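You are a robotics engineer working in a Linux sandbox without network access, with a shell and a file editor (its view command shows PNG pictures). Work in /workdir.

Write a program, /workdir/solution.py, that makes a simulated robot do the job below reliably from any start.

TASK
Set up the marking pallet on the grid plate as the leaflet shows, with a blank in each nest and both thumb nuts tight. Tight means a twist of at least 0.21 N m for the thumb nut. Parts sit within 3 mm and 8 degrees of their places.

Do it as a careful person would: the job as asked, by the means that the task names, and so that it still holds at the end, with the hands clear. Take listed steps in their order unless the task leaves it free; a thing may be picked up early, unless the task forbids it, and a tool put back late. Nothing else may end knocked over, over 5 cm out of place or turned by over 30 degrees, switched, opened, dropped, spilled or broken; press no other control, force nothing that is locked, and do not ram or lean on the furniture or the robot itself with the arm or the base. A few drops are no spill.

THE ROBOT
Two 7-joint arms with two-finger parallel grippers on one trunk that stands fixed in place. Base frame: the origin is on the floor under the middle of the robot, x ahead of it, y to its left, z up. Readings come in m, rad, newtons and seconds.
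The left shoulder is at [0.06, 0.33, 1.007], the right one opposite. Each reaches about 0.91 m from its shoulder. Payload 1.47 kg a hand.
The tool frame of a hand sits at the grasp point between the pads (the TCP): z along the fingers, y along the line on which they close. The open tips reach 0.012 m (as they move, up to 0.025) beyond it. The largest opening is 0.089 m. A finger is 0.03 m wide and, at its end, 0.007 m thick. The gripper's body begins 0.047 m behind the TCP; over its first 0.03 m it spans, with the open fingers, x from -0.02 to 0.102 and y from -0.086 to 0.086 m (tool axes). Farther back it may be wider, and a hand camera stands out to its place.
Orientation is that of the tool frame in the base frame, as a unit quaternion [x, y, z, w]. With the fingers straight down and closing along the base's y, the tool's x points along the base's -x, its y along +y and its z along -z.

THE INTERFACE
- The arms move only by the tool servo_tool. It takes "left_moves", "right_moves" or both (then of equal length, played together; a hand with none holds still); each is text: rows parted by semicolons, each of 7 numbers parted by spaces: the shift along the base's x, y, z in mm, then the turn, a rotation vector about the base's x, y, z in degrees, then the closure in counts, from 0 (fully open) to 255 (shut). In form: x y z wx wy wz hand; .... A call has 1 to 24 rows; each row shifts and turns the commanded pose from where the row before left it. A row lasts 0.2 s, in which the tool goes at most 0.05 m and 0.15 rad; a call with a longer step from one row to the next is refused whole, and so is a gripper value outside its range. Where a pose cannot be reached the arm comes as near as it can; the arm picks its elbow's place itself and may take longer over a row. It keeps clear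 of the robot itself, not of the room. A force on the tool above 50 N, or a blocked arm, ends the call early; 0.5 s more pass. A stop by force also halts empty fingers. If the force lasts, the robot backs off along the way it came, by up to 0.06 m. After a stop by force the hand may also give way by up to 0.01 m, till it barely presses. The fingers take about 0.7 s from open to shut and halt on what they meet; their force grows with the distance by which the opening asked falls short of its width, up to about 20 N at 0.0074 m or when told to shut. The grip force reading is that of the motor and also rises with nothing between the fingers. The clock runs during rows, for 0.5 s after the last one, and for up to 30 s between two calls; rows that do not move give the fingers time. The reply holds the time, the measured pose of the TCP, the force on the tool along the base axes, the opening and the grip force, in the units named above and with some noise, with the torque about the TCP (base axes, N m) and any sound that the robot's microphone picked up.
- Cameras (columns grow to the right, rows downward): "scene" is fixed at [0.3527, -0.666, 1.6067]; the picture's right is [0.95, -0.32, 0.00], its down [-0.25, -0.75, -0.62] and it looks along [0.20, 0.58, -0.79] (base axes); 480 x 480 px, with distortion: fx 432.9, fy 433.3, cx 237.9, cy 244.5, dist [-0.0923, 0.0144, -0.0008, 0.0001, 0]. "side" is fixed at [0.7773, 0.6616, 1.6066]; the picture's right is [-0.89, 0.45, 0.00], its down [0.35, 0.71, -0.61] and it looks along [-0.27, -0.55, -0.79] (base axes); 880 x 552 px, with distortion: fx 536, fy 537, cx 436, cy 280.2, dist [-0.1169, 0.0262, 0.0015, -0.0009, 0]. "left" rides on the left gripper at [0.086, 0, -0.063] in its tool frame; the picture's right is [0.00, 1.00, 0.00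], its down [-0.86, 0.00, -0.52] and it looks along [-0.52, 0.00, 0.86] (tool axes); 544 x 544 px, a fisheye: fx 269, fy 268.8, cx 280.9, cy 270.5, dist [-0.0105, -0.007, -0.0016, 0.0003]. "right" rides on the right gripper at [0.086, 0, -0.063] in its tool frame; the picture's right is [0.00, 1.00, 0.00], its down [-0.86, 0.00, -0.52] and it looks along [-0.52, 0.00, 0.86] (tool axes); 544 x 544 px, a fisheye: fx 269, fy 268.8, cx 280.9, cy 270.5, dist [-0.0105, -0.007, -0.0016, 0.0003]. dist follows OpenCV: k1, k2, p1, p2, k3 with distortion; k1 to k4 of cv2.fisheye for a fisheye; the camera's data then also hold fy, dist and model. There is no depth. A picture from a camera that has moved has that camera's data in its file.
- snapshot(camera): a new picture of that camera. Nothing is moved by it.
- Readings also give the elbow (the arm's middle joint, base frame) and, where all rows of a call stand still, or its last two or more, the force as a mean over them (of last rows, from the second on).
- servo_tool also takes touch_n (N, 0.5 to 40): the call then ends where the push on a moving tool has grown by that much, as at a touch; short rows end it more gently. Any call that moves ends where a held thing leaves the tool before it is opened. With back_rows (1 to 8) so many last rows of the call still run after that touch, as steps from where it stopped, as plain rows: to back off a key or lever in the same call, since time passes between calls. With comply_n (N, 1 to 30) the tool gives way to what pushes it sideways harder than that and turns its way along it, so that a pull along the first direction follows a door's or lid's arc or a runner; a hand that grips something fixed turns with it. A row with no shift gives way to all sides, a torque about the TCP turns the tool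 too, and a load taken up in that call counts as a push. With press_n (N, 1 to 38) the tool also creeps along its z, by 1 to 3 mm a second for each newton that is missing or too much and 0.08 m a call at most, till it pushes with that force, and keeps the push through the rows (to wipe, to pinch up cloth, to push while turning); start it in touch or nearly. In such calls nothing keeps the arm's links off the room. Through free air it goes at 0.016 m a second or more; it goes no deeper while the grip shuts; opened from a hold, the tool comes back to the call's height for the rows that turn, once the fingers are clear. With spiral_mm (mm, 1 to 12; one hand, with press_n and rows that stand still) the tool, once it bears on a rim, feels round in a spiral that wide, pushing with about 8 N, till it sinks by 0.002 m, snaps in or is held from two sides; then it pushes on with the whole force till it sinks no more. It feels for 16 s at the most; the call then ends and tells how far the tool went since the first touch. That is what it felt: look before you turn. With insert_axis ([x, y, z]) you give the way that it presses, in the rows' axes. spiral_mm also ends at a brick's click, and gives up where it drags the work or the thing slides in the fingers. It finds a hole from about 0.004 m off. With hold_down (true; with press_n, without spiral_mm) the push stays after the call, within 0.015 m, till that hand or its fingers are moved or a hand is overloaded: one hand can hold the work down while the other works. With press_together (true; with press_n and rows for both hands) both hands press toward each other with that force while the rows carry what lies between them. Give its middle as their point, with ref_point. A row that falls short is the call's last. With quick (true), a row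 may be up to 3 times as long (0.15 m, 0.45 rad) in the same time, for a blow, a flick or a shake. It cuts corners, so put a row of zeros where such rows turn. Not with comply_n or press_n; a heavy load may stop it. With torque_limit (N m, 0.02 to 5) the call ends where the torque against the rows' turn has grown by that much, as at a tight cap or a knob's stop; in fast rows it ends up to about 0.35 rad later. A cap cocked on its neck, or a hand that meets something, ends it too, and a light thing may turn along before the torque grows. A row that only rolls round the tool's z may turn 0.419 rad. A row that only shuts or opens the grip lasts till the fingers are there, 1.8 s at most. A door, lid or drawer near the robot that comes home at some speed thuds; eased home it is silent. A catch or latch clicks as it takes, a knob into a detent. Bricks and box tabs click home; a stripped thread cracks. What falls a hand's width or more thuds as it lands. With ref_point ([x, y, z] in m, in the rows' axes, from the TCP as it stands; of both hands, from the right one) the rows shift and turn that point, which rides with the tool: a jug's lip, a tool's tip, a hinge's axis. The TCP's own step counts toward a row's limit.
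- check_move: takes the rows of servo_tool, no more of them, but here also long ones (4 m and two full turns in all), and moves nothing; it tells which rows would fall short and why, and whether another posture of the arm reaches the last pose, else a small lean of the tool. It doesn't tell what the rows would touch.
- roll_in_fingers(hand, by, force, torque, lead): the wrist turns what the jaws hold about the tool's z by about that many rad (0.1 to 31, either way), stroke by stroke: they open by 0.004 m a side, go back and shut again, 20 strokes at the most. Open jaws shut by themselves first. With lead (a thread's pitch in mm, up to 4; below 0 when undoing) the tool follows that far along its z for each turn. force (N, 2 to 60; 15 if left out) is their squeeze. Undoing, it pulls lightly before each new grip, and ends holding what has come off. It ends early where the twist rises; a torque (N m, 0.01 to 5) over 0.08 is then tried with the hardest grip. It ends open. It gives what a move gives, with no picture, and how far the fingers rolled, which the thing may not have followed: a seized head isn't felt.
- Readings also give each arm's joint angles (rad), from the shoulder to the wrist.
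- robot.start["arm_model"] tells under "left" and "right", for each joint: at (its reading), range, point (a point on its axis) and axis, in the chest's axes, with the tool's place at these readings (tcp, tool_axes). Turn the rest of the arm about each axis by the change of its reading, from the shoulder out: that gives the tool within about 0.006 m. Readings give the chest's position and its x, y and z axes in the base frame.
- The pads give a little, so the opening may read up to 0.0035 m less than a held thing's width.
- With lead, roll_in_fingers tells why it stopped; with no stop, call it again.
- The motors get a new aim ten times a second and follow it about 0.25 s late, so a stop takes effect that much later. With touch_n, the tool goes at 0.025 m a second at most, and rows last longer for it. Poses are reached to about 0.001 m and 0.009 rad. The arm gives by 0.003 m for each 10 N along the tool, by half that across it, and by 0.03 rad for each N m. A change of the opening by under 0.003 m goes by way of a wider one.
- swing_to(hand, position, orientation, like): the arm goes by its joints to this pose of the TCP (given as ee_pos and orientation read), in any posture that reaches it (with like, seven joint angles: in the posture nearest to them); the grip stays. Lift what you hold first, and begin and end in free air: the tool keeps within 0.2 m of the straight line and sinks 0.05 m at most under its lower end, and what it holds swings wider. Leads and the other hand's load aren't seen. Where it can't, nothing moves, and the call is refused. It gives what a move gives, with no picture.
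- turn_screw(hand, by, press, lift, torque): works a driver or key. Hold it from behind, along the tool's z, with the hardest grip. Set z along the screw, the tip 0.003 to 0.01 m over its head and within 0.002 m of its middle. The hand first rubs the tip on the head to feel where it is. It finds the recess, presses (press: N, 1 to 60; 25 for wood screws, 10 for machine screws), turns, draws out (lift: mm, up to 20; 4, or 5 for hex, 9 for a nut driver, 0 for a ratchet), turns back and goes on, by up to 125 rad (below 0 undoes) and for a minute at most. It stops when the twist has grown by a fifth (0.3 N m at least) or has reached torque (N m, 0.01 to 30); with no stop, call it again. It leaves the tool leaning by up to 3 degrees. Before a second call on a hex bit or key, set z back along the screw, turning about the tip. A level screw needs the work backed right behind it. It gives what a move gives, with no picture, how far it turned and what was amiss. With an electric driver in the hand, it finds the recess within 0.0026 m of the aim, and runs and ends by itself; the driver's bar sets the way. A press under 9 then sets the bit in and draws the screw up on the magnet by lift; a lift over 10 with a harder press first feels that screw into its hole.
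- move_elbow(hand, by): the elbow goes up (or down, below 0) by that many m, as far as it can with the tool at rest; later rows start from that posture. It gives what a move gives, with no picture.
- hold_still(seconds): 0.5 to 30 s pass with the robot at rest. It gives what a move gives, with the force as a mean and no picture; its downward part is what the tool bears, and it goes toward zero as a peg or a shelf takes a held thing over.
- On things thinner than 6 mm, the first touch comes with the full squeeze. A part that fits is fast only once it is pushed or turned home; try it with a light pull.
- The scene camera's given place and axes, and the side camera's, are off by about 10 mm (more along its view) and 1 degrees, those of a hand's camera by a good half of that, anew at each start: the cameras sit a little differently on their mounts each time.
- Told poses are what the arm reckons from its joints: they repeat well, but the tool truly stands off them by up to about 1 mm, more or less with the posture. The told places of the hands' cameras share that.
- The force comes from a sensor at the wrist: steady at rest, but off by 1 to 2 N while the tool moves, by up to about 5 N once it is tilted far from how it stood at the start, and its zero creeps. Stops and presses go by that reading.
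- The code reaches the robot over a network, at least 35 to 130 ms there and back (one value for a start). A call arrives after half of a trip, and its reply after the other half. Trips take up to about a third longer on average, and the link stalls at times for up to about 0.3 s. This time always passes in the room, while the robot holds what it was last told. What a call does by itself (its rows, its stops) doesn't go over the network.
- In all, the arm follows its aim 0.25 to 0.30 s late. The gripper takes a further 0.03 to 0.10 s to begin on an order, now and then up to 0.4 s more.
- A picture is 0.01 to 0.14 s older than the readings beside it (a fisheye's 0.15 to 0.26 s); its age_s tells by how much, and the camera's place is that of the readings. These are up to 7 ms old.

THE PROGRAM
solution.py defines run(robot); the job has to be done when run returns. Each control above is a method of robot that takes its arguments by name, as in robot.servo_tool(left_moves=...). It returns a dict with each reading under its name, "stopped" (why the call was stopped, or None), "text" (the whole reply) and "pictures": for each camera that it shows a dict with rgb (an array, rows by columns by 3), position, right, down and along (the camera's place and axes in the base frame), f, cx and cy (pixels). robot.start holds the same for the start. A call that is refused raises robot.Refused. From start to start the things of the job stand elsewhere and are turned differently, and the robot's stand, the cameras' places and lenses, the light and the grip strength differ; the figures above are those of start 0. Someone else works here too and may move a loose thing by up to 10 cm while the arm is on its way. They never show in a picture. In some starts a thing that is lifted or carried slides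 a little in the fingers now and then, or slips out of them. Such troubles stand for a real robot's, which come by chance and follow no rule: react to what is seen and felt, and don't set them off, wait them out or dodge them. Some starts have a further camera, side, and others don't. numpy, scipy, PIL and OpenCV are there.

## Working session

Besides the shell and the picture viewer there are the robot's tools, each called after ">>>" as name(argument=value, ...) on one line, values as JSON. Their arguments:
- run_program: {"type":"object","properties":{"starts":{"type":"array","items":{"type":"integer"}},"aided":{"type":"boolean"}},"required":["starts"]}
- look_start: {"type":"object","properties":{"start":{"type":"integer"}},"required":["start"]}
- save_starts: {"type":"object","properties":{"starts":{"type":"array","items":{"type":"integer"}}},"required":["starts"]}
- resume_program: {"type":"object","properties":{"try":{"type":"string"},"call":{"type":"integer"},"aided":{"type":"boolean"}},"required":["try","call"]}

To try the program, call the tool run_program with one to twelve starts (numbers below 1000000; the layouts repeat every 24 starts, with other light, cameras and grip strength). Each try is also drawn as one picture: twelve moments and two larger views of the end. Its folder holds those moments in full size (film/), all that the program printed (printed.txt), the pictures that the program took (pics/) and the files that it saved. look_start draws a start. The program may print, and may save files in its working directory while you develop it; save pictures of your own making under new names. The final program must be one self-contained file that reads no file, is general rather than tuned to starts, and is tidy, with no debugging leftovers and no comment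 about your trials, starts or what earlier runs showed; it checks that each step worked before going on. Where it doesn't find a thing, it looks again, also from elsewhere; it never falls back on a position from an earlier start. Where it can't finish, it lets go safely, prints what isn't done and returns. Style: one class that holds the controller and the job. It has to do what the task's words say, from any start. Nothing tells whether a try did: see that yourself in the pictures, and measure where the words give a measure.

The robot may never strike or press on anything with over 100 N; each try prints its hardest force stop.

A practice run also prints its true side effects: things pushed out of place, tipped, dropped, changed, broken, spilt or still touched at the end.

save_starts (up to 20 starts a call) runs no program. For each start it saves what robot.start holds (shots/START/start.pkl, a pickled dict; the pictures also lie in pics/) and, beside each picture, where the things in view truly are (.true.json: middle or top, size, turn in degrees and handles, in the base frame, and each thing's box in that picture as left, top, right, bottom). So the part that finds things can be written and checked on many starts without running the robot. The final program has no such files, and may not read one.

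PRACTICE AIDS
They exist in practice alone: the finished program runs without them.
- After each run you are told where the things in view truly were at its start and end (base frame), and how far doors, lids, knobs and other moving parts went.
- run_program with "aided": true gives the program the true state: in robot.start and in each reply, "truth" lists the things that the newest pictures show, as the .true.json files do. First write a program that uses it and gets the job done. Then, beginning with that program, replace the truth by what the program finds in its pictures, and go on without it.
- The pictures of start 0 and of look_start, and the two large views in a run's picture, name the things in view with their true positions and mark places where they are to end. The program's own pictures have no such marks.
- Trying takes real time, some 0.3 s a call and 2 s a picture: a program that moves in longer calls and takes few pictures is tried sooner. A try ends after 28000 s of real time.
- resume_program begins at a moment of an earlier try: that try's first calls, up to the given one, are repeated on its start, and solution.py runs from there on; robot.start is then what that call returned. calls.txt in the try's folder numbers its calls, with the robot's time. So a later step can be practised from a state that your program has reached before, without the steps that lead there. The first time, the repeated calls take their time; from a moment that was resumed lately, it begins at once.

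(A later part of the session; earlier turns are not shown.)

```bash
cd /workdir; cat src/c_vision.py src/d_hand.py src/e_plate.py
```

```text
    # ------------------------------------------------------------------ pictures and outlines

    def make_view(self, hand, picture):
        """A hand camera's picture together with the tool's pose at that moment."""
        tool = pose(self.now[hand + "_ee_pos"])
        axes = np.column_stack([picture[name] for name in ("right", "down", "along")])
        tool[:3, :3] = Rotation.from_matrix(axes @ CAMERA_MOUNT[:3, :3].T).as_matrix()
        image = pack(cv2.GaussianBlur(picture["rgb"] / np.float32(64), (0, 0), 0.6))
        return Record(hand=hand, tool=tool, image=image, tints=None, grain=None, news=None,
                      opening=self.now[hand + "_opening"],
                      focal=np.array([picture["f"], picture["fy"]]), dist=picture["dist"],
                      centre=np.array([picture["cx"], picture["cy"]]))

    def camera(self, view):
        return view.tool @ self.mount[view.hand]

    def project(self, view, points):
        """The pixels of points of the base frame in a fisheye view."""
        seen = apply(inverse(self.camera(view)), points)
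        radius = np.hypot(seen[..., 0], seen[..., 1]) + 1e-9
        angle = np.arctan2(radius, seen[..., 2])
        bent = angle * np.polyval([*view.dist[::-1], 1.0], np.minimum(angle, 1.3) ** 2)
        return seen[..., :2] * (bent / radius)[..., None] * view.focal + view.centre

    @staticmethod
    def sample(image, pixels):
        count = pixels.size // 2
        rows = np.zeros((count // 256 + 1, 256, 2), np.float32)
        rows.reshape(-1, 2)[:count] = pixels.reshape(-1, 2)
        values = cv2.remap(image, rows, None, cv2.INTER_LINEAR).reshape(-1, *image.shape[2:])
        return unpack(values[:count]).reshape(pixels.shape[:-1] + image.shape[2:])

    def in_frame(self, view, points):
        pixels = self.project(view, points)
        inside = (pixels > 8).all(-1) & (pixels < np.array(view.image.shape[1::-1]) - 9).all(-1)
        return inside & (norm(pixels - view.centre) < IMAGE_CIRCLE)

    @staticmethod
    def hidden(eye, points, body, margin=0.0):
        """Which of the points a convex body hides from the eye, all in the body's frame."""
        normals, offsets = body.planes[:, :3], body.planes[:, 3]
        at_eye = normals @ eye + offsets - margin * np.hypot(normals[:, 0], normals[:, 1])
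        rays = points - eye
        rate = rays @ normals.T
        crossing = -at_eye / np.where(np.abs(rate) < 1e-12, 1e-12, rate)
        enter = np.where(rate <= -1e-12, crossing, 0.0).max(1)
        leave = np.where(rate > -1e-12, crossing, np.inf).min(1)
        return enter < np.minimum(leave, 1 - 1.5 * MM / norm(rays))

    def visible(self, view, points, others=()):
        """Which of the points are in the picture, not behind the hand or one of the others."""
        eye = self.camera(view)[:3, 3]
        seen = self.in_frame(view, points)
        rays = (points - eye) / norm(points - eye)[:, None]
        blockers = [(view.tool, self.hand_shape(view.opening).solids)]
        for place, bodies in blockers + [(part.pose, KINDS[part.kind].solids) for part in others]:
            back = inverse(place)
            for body in bodies:
                toward = apply(place, body.middle) - eye
                near = seen & (np.abs(rays @ toward) ** 2 > toward @ toward - (body.radius + 3 * MM) ** 2)
                if near.any():
                    seen[near] = ~self.hidden(apply(back, eye), apply(back, points[near]), body, 1.2 * MM)
        return seen

    def outline(self, view, name, place, others=(), spacing=2.0):
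        """Visible points on a part's silhouette and marks, with their tangents, in its frame."""
        shape = KINDS[name]
        to_camera = inverse(self.camera(view)) @ place
        eye = inverse(to_camera)[:3, 3]
        toward = np.linalg.svd([shape.middle - eye])[2][::-1]
        toward[2] *= np.sign(toward[2] @ (shape.middle - eye))
        loops = []
        for body in shape.solids:
            rays = (body.corners - eye) @ toward.T
            flat = (rays[:, :2] / np.maximum(rays[:, 2:], MM)).astype(np.float32)
            loops.append(body.corners[cv2.convexHull(flat, returnPoints=False)[:, 0]])
        loops += [mark for mark in shape.marks if eye[2] > mark[0, 2] + 0.2 * norm(eye)]
        points, tangents, numbers = [], [], []
        for number, corners in enumerate(loops):
            closed = np.vstack([corners, corners[:1]])
            run = np.concatenate([[0], np.cumsum(norm(np.diff(apply(to_camera, closed) / norm(closed - eye)[:, None], axis=0)))])
            count = max(8, int(run[-1] * view.focal[0] / spacing))
            stations = (np.arange(count) + 0.5) * run[-1] / count
            on_loop = np.column_stack([np.interp(stations, run, closed[:, axis]) for axis in range(3)])
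            along = np.roll(on_loop, -1, 0) - np.roll(on_loop, 1, 0)
            points.append(on_loop)
            tangents.append(along / norm(along)[:, None])
            numbers.append(np.full(count, number))
        points, tangents, numbers = np.vstack(points), np.vstack(tangents), np.concatenate(numbers)
        seen = self.visible(view, apply(place, points), others)
        for number, body in enumerate(shape.solids):
            seen &= (numbers == number) | ~self.hidden(eye, points, body)
        return Record(view=view, points=points[seen], tangents=tangents[seen], loops=numbers[seen], share=seen.mean())

    def outlines(self, view, name, place, others, riders):
        """The outlines of a part and of the parts seated on it, all in the frame of the first."""
        members = [Record(kind=name, pose=place)] + [Record(kind=rider.kind, pose=place @ rider.seat) for rider in riders]
        for member in members:
            line = self.outline(view, member.kind, member.pose, [*others, *(m for m in members if m is not member)])
            seat = inverse(place) @ member.pose
            line.points, line.tangents = apply(seat, line.points), line.tangents @ seat[:3, :3].T
            if len(line.points) > 7:
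                yield line

    def across(self, line, place):
        """An outline's pixels and the directions across it in the picture."""
        pixels = self.project(line.view, apply(place, line.points))
        ahead = self.project(line.view, apply(place, line.points + 1e-4 * line.tangents)) - pixels
        return pixels, ahead[:, ::-1] * (1, -1) / (norm(ahead)[:, None] + 1e-12)

    def contrast(self, line, pixels, normals, offsets):
        """The relative contrast across an outline at these offsets, evened out along it."""
        profiles = self.sample(line.view.image, pixels[:, None] + offsets[:, None] * normals[:, None])
        joined = (norm(np.diff(pixels, axis=0)) < 5) & (np.diff(line.loops) == 0)
        for _ in range(3):
            flow = np.diff(profiles, axis=0) * joined[:, None, None] / 3
            profiles[:-1] += flow
            profiles[1:] -= flow
        slope = norm(np.gradient(profiles, offsets, axis=1)) / np.sqrt(3)
        return slope / (profiles.mean((1, 2))[:, None] + 0.19)

    def find_edges(self, line, place, reach):
        """For each point of an outline: the likeliest edge's pixel, its direction and weight."""
        pixels, normals = self.across(line, place)
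        offsets = np.arange(-np.ceil(reach) - 1.5, np.ceil(reach) + 1.6, 0.5)
        strength = self.contrast(line, pixels, normals, offsets)
        inner = strength[:, 1:-1]
        peaks = (inner >= strength[:, :-2]) & (inner > strength[:, 2:])
        merit = peaks * np.sqrt(inner) * np.exp(-0.5 * (offsets[1:-1] / reach) ** 2)
        rows, best = np.arange(len(pixels)), merit.argmax(1) + 1
        before, peak, after = (strength[rows, best + step] for step in (-1, 0, 1))
        shift = offsets[best] + 0.25 * np.clip((before - after) / np.minimum(before - 2 * peak + after, -1e-9), -1, 1)
        weight = (merit.max(1) > 0) * peak ** 2 / (peak ** 2 + FAINT_EDGE ** 2)
        return pixels + shift[:, None] * normals, normals, weight, shift

    def fit(self, views, name, place, spread, others=(), reaches=NEAR_REACH, axes=np.eye(3), pivot=(0, 0, 0), riders=()):
        """Move a part's pose until its outlines lie on the edges in the views."""
        spread = np.array(spread, float)
        free = np.flatnonzero(spread)
        frame = pose(apply(place, pivot))
        frame[:3, :3] = axes
        start = inverse(frame) @ place

        def moved(change):
            return frame @ pose(change[:3], turn=change[3:]) @ start

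        change, support, count, information = np.zeros(6), 0.0, 0, np.eye(len(free))
        for reach in reaches:
            lines = [line for view in views for line in self.outlines(view, name, moved(change), others, riders)]
            if not lines:
                break
            edges = [self.find_edges(line, moved(change), reach) for line in lines]
            weight = np.concatenate([edge[2] for edge in edges])

            def misfit(change):
                trial = moved(change)
                return np.concatenate([((self.project(line.view, apply(trial, line.points)) - edge[0]) * edge[1]).sum(1)
                                       for line, edge in zip(lines, edges)])

            error = misfit(change)
            slopes = np.column_stack([(misfit(change + 1e-6 * np.eye(6)[i]) - error) / 1e-6 for i in free]) * spread[free]
            step = np.zeros(len(free))
            for _ in range(6):
                trust = weight / (1 + ((error + slopes @ step) / (0.35 * reach)) ** 2) ** 2 / EDGE_NOISE ** 2
                information = slopes.T @ (trust[:, None] * slopes) + np.eye(len(free))
                step = -np.linalg.solve(information, slopes.T @ (trust * error) + change[free] / spread[free])
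            change[free] += step * spread[free]
            support, count = np.mean(weight * np.exp(-0.5 * ((error + slopes @ step) / 0.8) ** 2)), len(error)
        doubt = np.zeros(6)
        doubt[free] = np.sqrt(np.diag(np.linalg.inv(information))) * spread[free]
        return Record(pose=moved(change), change=change, doubt=doubt, support=support, count=count)

    # ------------------------------------------------------------------ the hand's own shape

    @staticmethod
    def tip_length(opening):
        """How far the finger tips reach beyond the TCP; the fingers swing on 55 mm links."""
        return np.sqrt(0.055 ** 2 - (opening / 2 - 0.009) ** 2) - 0.030

    def hand_shape(self, opening):
        """The hand in the tool frame: what its camera can see of it, and points all over it."""
        width = round(opening / MM)
        if width not in self.hand_shapes:
            half, tip = width / 2, self.tip_length(width * MM) / MM
            fingers, knuckles = [], []
            for side in (-1, 1):
                fingers += [box(31, 7, tip - 16, tip, (0, side * (half + 3.5))),
                            box(31, 11.5, tip - 42, tip - 14.5, (0, side * (half + 5.75)))]
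                knuckles += [solid(rectangle(32, 15, tip - 38, (0, side * (half + 7.5))),
                                   rectangle(34, 44, tip - 76, (0, side * (half + 22))),
                                   rectangle(30, 48, -85, (0, side * 24)))]
            body = solid(rectangle(48, 98, -45), rectangle(76, 92, -150))
            rest = [box(90, 90, -250, -150), box(30, 34, -116, -75, (-46, 0)), box(42, 32, -100, -56, (93, 0))]
            points = [skin(part, 4 * MM) for part in fingers] + [skin(part, 8 * MM) for part in knuckles]
            points += [skin(part, 14 * MM) for part in [body] + rest]
            self.hand_shapes[width] = Record(solids=fingers + knuckles + [body], points=np.vstack(points),
                                             tips=np.vstack([part.corners for part in fingers[::2]]))
        return self.hand_shapes[width]

    # ------------------------------------------------------------------ the plate and the cameras

    def spot_plate(self, view):
        """The bare plate's pose from the grid of dark holes in one view, or None."""
        eye, ticks = self.camera(view)[:3, 3], np.arange(-0.4, 0.4, MM)
        x, y = np.meshgrid(eye[0] + ticks, eye[1] + ticks)
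        grey = self.sample(view.image, self.project(view, np.dstack([x, y, np.full(x.shape, PLATE_TOP)]))).mean(2)
        around = cv2.morphologyEx(grey, cv2.MORPH_CLOSE, cv2.getStructuringElement(cv2.MORPH_ELLIPSE, (19, 19)))
        _, _, sizes, middles = cv2.connectedComponentsWithStats((grey < 0.6 * around).astype(np.uint8))
        round_spots = (sizes[:, 4] > 30) & (sizes[:, 2:4].max(1) < 18) & (sizes[:, 4] > 0.5 * sizes[:, 2:4].max(1) ** 2)
        holes = (middles[round_spots] * MM + ticks[0]) @ (1, 1j)
        grid = MM * np.array(HOLES) @ (1, 1j)
        best, best_count = None, FEWEST_HOLES - 1
        for first, second in np.argwhere(np.triu(np.abs(np.abs(holes[:, None] - holes) - 0.077) < 0.015)):
            unit = (holes[second] - holes[first]) / 0.075
            local = (holes - holes[first]) / unit
            local = local[np.hypot(wrap(local.real, 0.025), wrap(local.imag, 0.04)) < 3.5 * MM]
            if len(local) > best_count:
                counts = (np.abs(local[:, None] + grid[:, None, None] - grid).min(2) < 3.5 * MM).sum(1)
                if counts.max() > best_count:
                    best, best_count = (holes[first] - grid[counts.argmax()] * unit, unit), counts.max()
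        if best is None:
            return None
        middle, unit = best
        guess = pose(eye + np.array([middle.real, middle.imag, PLATE_TOP - eye[2]]) / abs(unit), np.angle(unit))
        fits = [self.fit([view], "plate", guess @ pose((0.025 * columns, 0, 0)), [0.01] * 3 + [0.03] * 3, reaches=WIDE_REACH)
                for columns in ((0,) if best_count > 28 else (-1, 0, 1))]
        best = max(fits, key=lambda fit: fit.support)
        return best if best.support > 0.6 else None

    def calibrate(self, sightings):
        """Correct the cameras' mounts so that all sightings agree on one level plate."""
        corners = rectangle(250, 80, 0)

        def poses(values):
            mounts = {hand: CAMERA_MOUNT @ pose(values[6 * i:6 * i + 3], turn=values[6 * i + 3:6 * i + 6])
                      for i, hand in enumerate(HANDS)}
            return mounts, pose(values[12:15], values[15])

        def misfit(values):
            mounts, plate = poses(values)
            errors = [values[:12] / np.tile([0.006, 0.006, 0.012] + [0.015] * 3, 2), (values[14:15] - PLATE_TOP) / (0.3 * MM)]
            for view, in_camera in sightings:
                seen = view.tool @ mounts[view.hand] @ in_camera
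                half_turns = np.round((yaw_of(seen) - yaw_of(plate)) / np.pi)
                error = apply(seen, corners) - apply(plate @ pose(yaw=np.pi * half_turns), corners)
                error /= 0.4 * MM * max(1.0, norm(in_camera[:3, 3]) / 0.18) ** 2
                errors += [error.mean(0), (error - error.mean(0)).ravel()]
            return np.concatenate(errors)

        view, in_camera = min(sightings, key=lambda sighting: norm(sighting[1][:3, 3]))
        first = self.camera(view) @ in_camera
        result = least_squares(misfit, [0] * 12 + [*first[:3, 3], yaw_of(first)], x_scale=MM, loss="cauchy", f_scale=3)
        self.mount, plate = poses(result.x)
        return plate

    def stripe_evidence(self, views, plate):
        """Above 0 if the yellow stripe is on the plate's front, below 0 if it is on its back."""
        evidence = 0.0
        for sign in (1, -1):
            points = apply(plate, [(x, -0.0635 * sign, -0.008) for x in np.linspace(-0.05, 0.05, 21)])
            for view in views:
                seen = self.visible(view, points, [Record(kind="plate", pose=plate)])
                if seen.sum() > 5:
                    pixels = self.project(view, points[seen])
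                    height = norm(self.project(view, points[seen] + 0.008 * UP) - pixels).mean()
                    yellow = np.median(self.sample(self.tints(view), pixels) @ (0, 0.5, 1))
                    evidence += sign * np.clip(height - 1.5, 0, 4) * np.clip((yellow - 0.3) / 0.25, -1, 1)
        return evidence
```

```bash
cd /workdir; cat src/f_search.py src/g_room.py
```

```text
    # ------------------------------------------------------------------ finding things

    def tints(self, view):
        """The view's brightness, red over green and green over blue, as logarithms against the bench."""
        if view.tints is None:
            logs = np.log(unpack(view.image) + 0.0625) @ np.float32([[1 / 3, 1, 0], [1 / 3, -1, 1], [1 / 3, 0, -1]])
            spots = np.mgrid[0.3:0.9:0.015, -0.55:0.55:0.015, BENCH:1:1].reshape(3, -1).T
            spots = spots[self.visible(view, spots)]
            colours = self.sample(logs, self.project(view, spots))
            weights = norm(spots - self.camera(view)[:3, 3]) ** -1.0
            alike = np.exp(-norm((colours[::11, None] - colours) / (0.2, 0.04, 0.04)) ** 2) * weights
            commonest = alike[alike.sum(1).argmax()]
            view.tints = pack(logs - np.float32(commonest @ colours / commonest.sum()))
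        return view.tints

    def grain(self, view):
        """Per pixel: how plainly an edge runs there, and the cosine and sine of twice its normal."""
        if view.grain is None:
            down, right = np.gradient(unpack(self.tints(view)) * np.float32([1, 0.5, 0.5]), axis=(0, 1))
            tensor = np.stack([right ** 2 + down ** 2, right ** 2 - down ** 2, 2 * right * down], 2).sum(3)
            tensor = cv2.GaussianBlur(tensor, (0, 0), 0.8)
            view.grain = pack(tensor / (tensor[..., :1] + FAINT_EDGE ** 2))
        return view.grain

    @staticmethod
    def has_colour(tints, colour):
        low, high = np.transpose(colour)
        return ((tints > low) & (tints < high)).all(-1).astype(np.float32)

    def known_edges(self, view):
        """Per pixel: whether an edge of something known runs there."""
        known, things = np.zeros(view.image.shape[:2], np.uint8), self.things(self.leaflet)
        for thing in things:
            points = [self.outline(view, thing.kind, thing.pose).points]
            for body in KINDS[thing.kind].solids:
                lid = body.corners[body.corners[:, 2] > body.corners[:, 2].max() - 1e-6]
                points.append(np.linspace(lid, np.roll(lid, 1, 0), 1200 // len(lid) ** 2 * 4).reshape(-1, 3))
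            points = apply(thing.pose, np.vstack(points))
            columns, rows = self.project(view, points[self.visible(view, points, things)]).round().astype(int).T
            known[rows, columns] = 1
        return self.widened(known, 3) > 0

    def blank_out(self, views):
        """Wipe the edges of everything known from the views' grain, so that they can't pass for something else."""
        for view in views:
            self.grain(view)[self.known_edges(view)] = 0
        return views

    def covered(self, view, things, margin):
        """Per pixel: whether one of these things is there, or within a margin of so many pixels."""
        mask = np.zeros(view.image.shape[:2], np.uint8)
        for thing in things:
            for body in KINDS[thing.kind].solids:
                corners = body.corners[::1 + len(body.corners) // 24]
                points = apply(thing.pose, np.linspace(corners[:, None], corners[None], 5).reshape(-1, 3))
                pixels = self.project(view, points[self.in_frame(view, points)])
                if len(pixels):
                    cv2.fillConvexPoly(mask, cv2.convexHull(pixels.astype(np.int32)), 1)
        return self.widened(mask, margin) > 0

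    def compare(self, view, old):
        """Per pixel, from 0 to 1: how plainly a view shows something that an old one from the same place did not."""
        camera, pixels = self.camera(view), np.indices(view.image.shape[1::-1]).T
        flat = (pixels - view.centre) / view.focal
        rays = np.dstack([flat * np.sinc(norm(flat) / np.pi)[..., None], np.cos(norm(flat))]) @ camera[:3, :3].T
        points = camera[:3, 3] + rays * (camera[2, 3] - PLATE_TOP) / np.maximum(-rays[..., 2:], 0.3)
        before = self.sample(self.tints(old), pixels + self.project(old, points) - self.project(view, points))
        moved = [(first, part) for first, part in self.first_places if first.pose is not part.pose]
        kept = np.float32(~self.covered(view, [first for first, _ in moved], 9))[..., None].repeat(3, 2)
        before = np.where(kept, before, cv2.blur(before * kept, (45, 45)) / (cv2.blur(kept, (45, 45)) + 0.01))
        now = unpack(self.tints(view))
        shade = cv2.medianBlur(np.uint8(np.clip((now - before) * 400, -100, 100) + 128), 61) / np.float32(400) - 0.32
        low, high = (bound(before, np.ones((3, 3))) + shade for bound in (cv2.erode, cv2.dilate))
        change = norm(np.maximum(np.maximum(now - high, low - now), 0) * (1, 2, 2))
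        change *= np.exp(np.minimum(np.maximum(now, before)[..., 0] + 0.3, 0))
        news = np.clip(change / PLAIN_CHANGE - 0.5, 0, 1)
        news[self.known_edges(view)] *= UNSURE
        news[self.covered(view, [part for _, part in moved if part.pose is not None], 4)] = UNSURE
        return pack(news)

    def appeal(self, view, name):
        """Per pixel: how much it looks like this kind of part."""
        appeal = self.has_colour(unpack(self.tints(view)), KINDS[name].colour)
        if view.news is not None:
            return unpack(view.news) * (1 if name == "pin" else 0.15 + 0.85 * appeal)
        if name == "pin":
            grain = cv2.GaussianBlur(unpack(self.grain(view)), (0, 0), 3)
            appeal = cv2.erode(appeal, np.ones((5, 5))) * (grain[..., 0] - norm(grain[..., 1:]))
            appeal *= np.clip(1 - cv2.GaussianBlur(grain[..., 0], (0, 0), 12), 0, 1)
        return appeal

    def seeds(self, views, name, others, area=WORK_AREA, fallen=False):
        """Places where all views show something like this kind of part, and how plainly, best first."""
        shape, top = KINDS[name], self.height_map(others)
        level = 0.027 if name == "pin" and not fallen else min(0.7 * shape.height, 1.4 * shape.radius, 0.016)
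        ground = cv2.morphologyEx(top, cv2.MORPH_OPEN, np.ones((15, 15))) if fallen else np.full(MAP_SIZE, BENCH)
        cell = min(4 * MM, shape.radius / 2)
        grid = np.mgrid[area[0]:area[1]:cell, area[2]:area[3]:cell]
        spots = grid.reshape(2, -1).T
        floors, ceilings = ground[self.cells(spots)], self.clutter[self.cells(spots)]
        layers = np.array([np.column_stack([spots, level + np.maximum(floors, np.minimum(ceilings, BENCH + lift))])
                           for lift in ((0, 0.012, 0.024) if fallen else (0,))])
        total, weights = np.zeros(layers.shape[:2]), np.full(layers.shape[:2], 1e-3)
        for view in views:
            distance = norm(layers - self.camera(view)[:3, 3])
            seen = distance < FARTHEST_LOOK
            seen[1:] &= layers[1:, :, 2] > layers[:-1, :, 2]
            seen[seen] = self.visible(view, layers[seen], others)
            appeal = self.sample(cv2.blur(self.appeal(view, name), (3, 3)), self.project(view, layers[seen]))
            total[seen] += appeal / distance[seen] ** 2
            weights[seen] += 1 / distance[seen] ** 2
        appeal, size = (total / weights).max(0).reshape(grid[0].shape), max(0.5 * shape.radius, 4 * MM) / cell
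        appeal = ndimage.gaussian_filter(appeal, size) - 0.7 * ndimage.gaussian_filter(appeal, 3 * size)
        peaks = np.flatnonzero((appeal == ndimage.maximum_filter(appeal, int(2 * size) + 3)) & (appeal > 0.02))
        if not fallen:
            peaks = peaks[top[self.cells(spots[peaks])] < BENCH + 3 * MM]
        peaks = peaks[np.argsort(-appeal.flat[peaks])]
        return layers[(total / weights).argmax(0)[peaks], peaks], appeal.flat[peaks]

    def best_views(self, views, point, others, count=3):
        """The nearest views that show a place well."""
        probes = point + 0.012 * np.array([(0, 0, 0.5), (1, 1, 0), (1, -1, 0), (-1, 1, 0), (-1, -1, 0)])
        views = [view for view in views if norm(point - self.camera(view)[:3, 3]) < FARTHEST_LOOK]
        costs = [norm(point - self.camera(view)[:3, 3]) / (self.visible(view, probes, others).mean() ** 2 + 1e-6)
                 for view in views]
        return [views[index] for index in np.argsort(costs)[:count] if costs[index] < min(2 * min(costs), 2.0)]

    def shifted_outlines(self, views, name, place, others, shifts, spacing):
        """For each view that shows a part: its outline, the inward directions and its pixels for some shifts."""
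        middle = apply(place, KINDS[name].middle)
        for view in views:
            line = self.outline(view, name, place, others, spacing)
            if len(line.points) > 5:
                pixels, normals = self.across(line, place)
                inward = normals * np.sign(((self.project(view, middle) - pixels) * normals).sum(1))[:, None]
                yield line, inward, pixels + (self.project(view, middle + shifts) - self.project(view, middle))[:, None]

    def novelty(self, name, place, others, shifts, spacing):
        """How well a part at a pose, for each of some shifts, fills a patch that is new since the first views."""
        views, total, count = self.best_views(self.new_views, apply(place, KINDS[name].middle), others), 5 * UNSURE, 5
        for line, inward, pixels in self.shifted_outlines(views, name, place, others, shifts, 1.5 * spacing):
            inside, outside = (self.sample(line.view.news, pixels + step * inward) for step in (2.0, -7.0))
            share = np.where(line.loops == line.loops[0], 1.0, 0.0)
            total, count = total + (inside - 0.5 * np.maximum(outside - UNSURE, 0)) @ share, count + share.sum()
        return total / count

    def likeness(self, views, name, place, others=(), shifts=np.zeros((1, 3)), spacing=2.0):
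        """From 0 to about 1, how well the views show the part at a pose, for each of some shifts of it."""
        shape, total, count = KINDS[name], np.zeros(len(shifts)), 10.0
        for line, inward, pixels in self.shifted_outlines(views, name, place, others, shifts, spacing):
            tints, grain, rim = self.tints(line.view), self.grain(line.view), line.loops == line.loops[0]
            double = np.column_stack([inward[:, 0] ** 2 - inward[:, 1] ** 2, 2 * inward.prod(1)])
            merit = (self.sample(grain, pixels)[..., 1:] * double).sum(2)
            inside, outside = (self.has_colour(self.sample(tints, (pixels + step * inward)[:, rim]), shape.colour)
                               for step in (2.0, -4.0))
            if name == "pin":
                # A pin mirrors what is round it, so its colour tells little once it is known to be new there.
                inside = np.maximum(inside, 0.5 * bool(self.new_views))
                outside = self.sample(grain, (pixels - 6 * inward)[:, rim])[..., 0]
            colour = np.clip(inside.mean(1) / 0.6, 0, 1) * (1 - 0.7 * outside.mean(1))
            total += merit.sum(1) * (0.2 + 0.8 * colour)
            count += len(line.points) / np.sqrt(line.share)
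        if self.new_views:
            total *= np.interp(self.novelty(name, place, others, shifts, spacing), (0, UNSURE, 2 * UNSURE), (0.4, 1, 1.5))
        return total / count

    @staticmethod
    def resting(name, attitude, spot, yaw):
        """The pose of a part that lies on the bench in some attitude with its middle over a spot."""
        turned = pose(yaw=yaw) @ attitude
        middle = apply(turned, KINDS[name].middle)
        return pose([*(spot[:2] - middle[:2]), BENCH - apply(turned, KINDS[name].corners)[:, 2].min()]) @ turned

    def refine(self, views, name, place, others, reaches=NEAR_REACH, tumbled=False):
        """Fit a part that rests on something level, or a tumbled one that doesn't, and judge the result."""
        shape = KINDS[name]
        turns = 0.06 if shape.period or abs(place[2, 2]) < 0.99 else 0
        unknown_height = len(views) > 1 and self.clutter[self.cells(apply(place, shape.corners))].max() > BENCH + MM
        spread = [4 * MM, 4 * MM, 3 * MM * (tumbled or unknown_height), *([0.1] * 3 if tumbled else [0, 0, turns])]
        place = self.fit(views, name, place, spread, others, reaches, pivot=shape.middle).pose
        place = pose(UP * max(BENCH - apply(place, shape.corners)[:, 2].min(), 0)) @ place
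        merit = self.likeness(views, name, place, others)[0] * (0.9 if tumbled else 1)
        return Record(kind=name, pose=place, merit=merit, tumbled=tumbled)

    def guesses(self, name, seed, ground):
        """How a part may rest near a seed: poses, their shifts and whether it leans.

        Without a height map of the ground it stands upright on the bench.
        """
        shape, fallen = KINDS[name], ground is not None
        span = max(0.02, 0.5 * shape.radius) if fallen else max(0.012, 0.4 * shape.radius)
        step = max(1.5 * MM, span / 12)
        shifts = np.mgrid[-span:span:step, -span:span:step, 0:1].reshape(3, -1).T
        around = self.cells(seed + shifts * (1 + shape.radius / span))
        unknown = min(self.clutter[self.cells(seed + shifts / 2)].max() - BENCH, 0.035)
        ways = [(attitude, False) for attitude in shape.attitudes[:None if fallen else 1]]
        if fallen and np.ptp(ground[around]) + unknown > 3 * MM:
            ways += [(attitude, True) for attitude in shape.leans]
        for attitude, tumbled in ways:
            symmetric = shape.two_sided and not tumbled
            period = shape.period if abs(attitude[2, 2]) > 0.999 else np.pi if symmetric else 2 * np.pi
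            for yaw in np.arange(0, period + 1e-6, min(0.2, 0.006 / shape.radius) * (1 + tumbled)):
                place, rests = self.resting(name, attitude, seed, yaw), shifts
                if fallen:
                    points = apply(place, shape.skin)
                    heights = (ground[self.cells(points + shifts[:, None])] - points[:, 2]).max(1)
                    lifts = np.arange(0, unknown * (not tumbled) + MM, max(5 * MM, shape.radius / 5))
                    rests = np.vstack([shifts + UP * np.maximum(heights, lift)[:, None] for lift in lifts])
                high = UP * np.percentile(rests[:, 2], 75)
                yield pose(high) @ place, rests - high, tumbled

    def search(self, views, name, others, seeds, fallen=False):
        """What looks like this kind of part near some seeds, best first; if fallen, however it lies."""
        shape, found = KINDS[name], []
        ground = cv2.erode(self.height_map(others), np.ones((4, 4))) if fallen else None
        for seed in seeds:
            near = [part for part in others if self.apart(part, seed) < 0.1 + shape.radius]
            chosen, ranked = self.best_views(views, seed, near), []
            for place, shifts, tumbled in self.guesses(name, seed, ground):
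                merits = self.likeness(chosen[:2], name, place, () if fallen else near, shifts, 4.0)
                ranked.append((merits.max(), pose(shifts[merits.argmax()]) @ place, tumbled))
            ranked.sort(key=lambda guess: -guess[0])
            best = [guess for guess in ranked if not guess[2]][:3] + [guess for guess in ranked if guess[2]][:4]
            parts = [self.refine(chosen, name, place, near, tumbled=tumbled) for merit, place, tumbled in best if merit > 0.08]
            found += sorted(parts, key=lambda part: -part.merit)[:1]
        found.sort(key=lambda part: -part.merit)
        return [part for index, part in enumerate(found)
                if all(self.apart(rival, apply(part.pose, shape.middle)) > 2 * MM for rival in found[:index])]

    def find_parts(self, views):
        """List all the parts of the job; those that the views don't show get no pose."""
        for name in SEARCH_ORDER:
            count, found = sum(step[0] == name for step in STEPS), []
            for fallen in (False,) if name == "pin" else (False, True):
                if len(found) < count:
                    others = self.things() + found
                    seeds, _ = self.seeds(views, name, others, fallen=fallen)
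                    guesses = self.search(views, name, others, seeds[:80 if name == "pin" else 4 + 4 * count], fallen)
                    self.note(name, fallen, [round(float(part.merit), 2) for part in guesses[:count + 1]])  # dev
                    found += [guess for guess in guesses if guess.merit > KINDS[name].merit][:count - len(found)]
            for guess in found + [Record(pose=None, tumbled=False)] * (count - len(found)):
                self.parts.append(Record(kind=name, pose=guess.pose, tumbled=guess.tumbled, trail=[], misses=[], seated=False,
                                         handled=False, staged=False, regripped=False))

    @staticmethod
    def apart(part, point):
        """Roughly how far a point is from a part's surface."""
        local = apply(inverse(part.pose), point)
        return min((body.planes[:, :3] @ local + body.planes[:, 3]).max() for body in KINDS[part.kind].solids)

    def find_leaflet(self, views):
        """The leaning board with the leaflet, by its bright lower edge and sides."""
        slope = np.array([np.cos(57 * DEG), 0, np.sin(57 * DEG)])
        border = [(0.008 * slope + (0, y, 0), slope) for y in np.linspace(-0.2, 0.2, 14)]
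        border += [(up * slope + (0, side * 0.21, 0), (0, -side, 0)) for side in (-1, 1) for up in np.linspace(0.02, 0.2, 7)]
        places = np.mgrid[0.55:1.05:0.005, -0.3:0.4:0.005, BENCH:1:1].reshape(3, -1).T
        merit = np.zeros(len(places))
        for view in views:
            bright = np.clip(unpack(self.tints(view)) @ np.float32([1, 2, 2]), 0, 0.4)
            for edge, inward in np.array(border):
                inside, outside = (self.sample(bright, self.project(view, places + edge + step * inward))
                                   for step in (0.006, -0.012))
                merit += (inside - outside) * self.visible(view, places + edge)
        return Record(kind="leaflet", pose=pose(places[merit.argmax()]))


    # ------------------------------------------------------------------ what stands where

    def things(self, *without):
        """Everything whose place is known."""
        return [thing for thing in [self.plate, self.leaflet] + self.parts
                if thing is not None and thing.pose is not None and not any(thing is other for other in without)]

    @staticmethod
    def cells(points):
        """The cells of the height maps under some points."""
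        index = np.clip((points[..., :2] - MAP_CORNER) / MM + 0.5, 0, np.array(MAP_SIZE) - 1).astype(int)
        return index[..., 0], index[..., 1]

    def height_map(self, things):
        top = np.full(MAP_SIZE, BENCH, np.float32)
        for thing in things:
            for body in KINDS[thing.kind].solids:
                rows, columns = self.cells(apply(thing.pose, body.corners))
                patch = np.s_[rows.min():rows.max() + 1, columns.min():columns.max() + 1]
                spots = np.moveaxis(np.mgrid[patch], 0, -1) * MM + MAP_CORNER
                planes = body.planes @ inverse(thing.pose)
                rise = np.where(np.abs(planes[:, 2]) < 1e-6, 1e-6, planes[:, 2])
                levels = -(spots @ planes[:, :2].T + planes[:, 3]) / rise
                upper, lower = levels[..., rise > 0].min(-1), levels[..., rise < 0].max(-1)
                top[patch] = np.maximum(top[patch], np.where(upper >= lower, upper, BENCH))
        return top

    @staticmethod
    def widened(top, millimetres):
        return cv2.dilate(top, cv2.getStructuringElement(cv2.MORPH_ELLIPSE, (2 * millimetres + 1,) * 2))

    def room(self, part=None):
        """Height maps with ever wider margins round all but this part, each with a cost for going under it."""
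        top = self.height_map(self.things(part))
        layers = [(self.widened(top, aside) + above, cost) for aside, above, cost in MARGINS]
        return layers + [(self.widened(self.height_map([self.leaflet]), 15), 3.0), (self.clutter, 3.0),
                         (self.widened(self.clutter, 6), 0.5)]

    def crowding(self, room, points):
        """The cost of each set of points, by the margins that it enters."""
        cells = self.cells(points)
        return sum(np.where((points[..., 2] < top[cells]).any(-1), cost, 0.0) for top, cost in room)

    def sort_pixels(self, view):
        """Per pixel: whether it shows plain bench, and whether it shows something known."""
        plain = self.has_colour(unpack(self.tints(view)), BENCH_COLOUR)
        plain *= cv2.blur(unpack(self.grain(view))[..., 0], (3, 3)) < 0.6
        return pack(np.dstack([plain, self.covered(view, self.things(), 7)]))

    def map_clutter(self, views):
        """How high unknown things may stand: up to the lowest level at which the views show none."""
        things = self.things()
        self.bench = ConvexHull(np.vstack([apply(thing.pose, KINDS[thing.kind].corners)[:, :2]
                                           for thing in things if thing is not self.leaflet]))
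        top, sorted_pixels = np.full(len(MAP_SPOTS), BENCH, np.float32), [self.sort_pixels(view) for view in views]
        bare = self.widened(self.height_map(things), 4)[self.cells(MAP_SPOTS)] < BENCH + MM
        unknown = np.flatnonzero(bare & (MAP_SPOTS[:, 0] > self.bench.min_bound[0] - 0.015))
        for level, next_level in zip(CLUTTER_LEVELS, CLUTTER_LEVELS[1:]):
            points = np.column_stack([MAP_SPOTS[unknown], np.full(len(unknown), BENCH + level)])
            free, explained, strange = np.zeros((3, len(points)), bool)
            for view, pixels in zip(views, sorted_pixels):
                seen = ~free & (norm(points - self.camera(view)[:3, 3]) < FARTHEST_LOOK)
                seen[seen] = self.visible(view, points[seen], things)
                plain, known = self.sample(pixels, self.project(view, points[seen])).T > 0.9
                free[seen] |= plain
                explained[seen] |= known
                strange[seen] |= ~known
            unknown = unknown[~free & (strange | ~explained)]
            top[unknown] = BENCH + next_level
        top = cv2.morphologyEx(top.reshape(MAP_SIZE[0] // 4, -1), cv2.MORPH_OPEN, np.ones((3, 3)))
        self.clutter = top.repeat(4, 0).repeat(4, 1)

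    def free_spots(self, part, near):
        """Some well spaced places on the bare bench, with a cost for being far, cramped or hard to reach."""
        bare = np.maximum(self.height_map(self.things(part)), self.clutter)[::4, ::4] < BENCH + MM
        inside = -(MAP_SPOTS @ self.bench.equations[:, :2].T + self.bench.equations[:, 2]).max(1)
        space = np.minimum(4 * MM * ndimage.distance_transform_edt(bare).ravel(), inside + 0.02) - KINDS[part.kind].radius
        distance = norm(MAP_SPOTS - self.shoulder[self.finisher(part)][:2])
        costs = (2 * norm(MAP_SPOTS - near[:2]) + 30 * np.maximum(0.06 - space, 0)
                 + 20 * np.maximum(np.abs(distance - 0.5) - 0.13, 0) + np.where(space > 0.01, 0, np.inf))
        chosen = []
        while len(chosen) < 10 and np.isfinite(costs.min()):
            chosen.append((MAP_SPOTS[costs.argmin()], costs.min()))
            costs[norm(MAP_SPOTS - chosen[-1][0]) < 0.06] = np.inf
        return chosen

    def finisher(self, part):
        """The hand that is nearer to a part's seat."""
        seat = apply(self.plate.pose, part.seat[:3, 3])
        return min(HANDS, key=lambda hand: norm(seat - self.shoulder[hand]))
```

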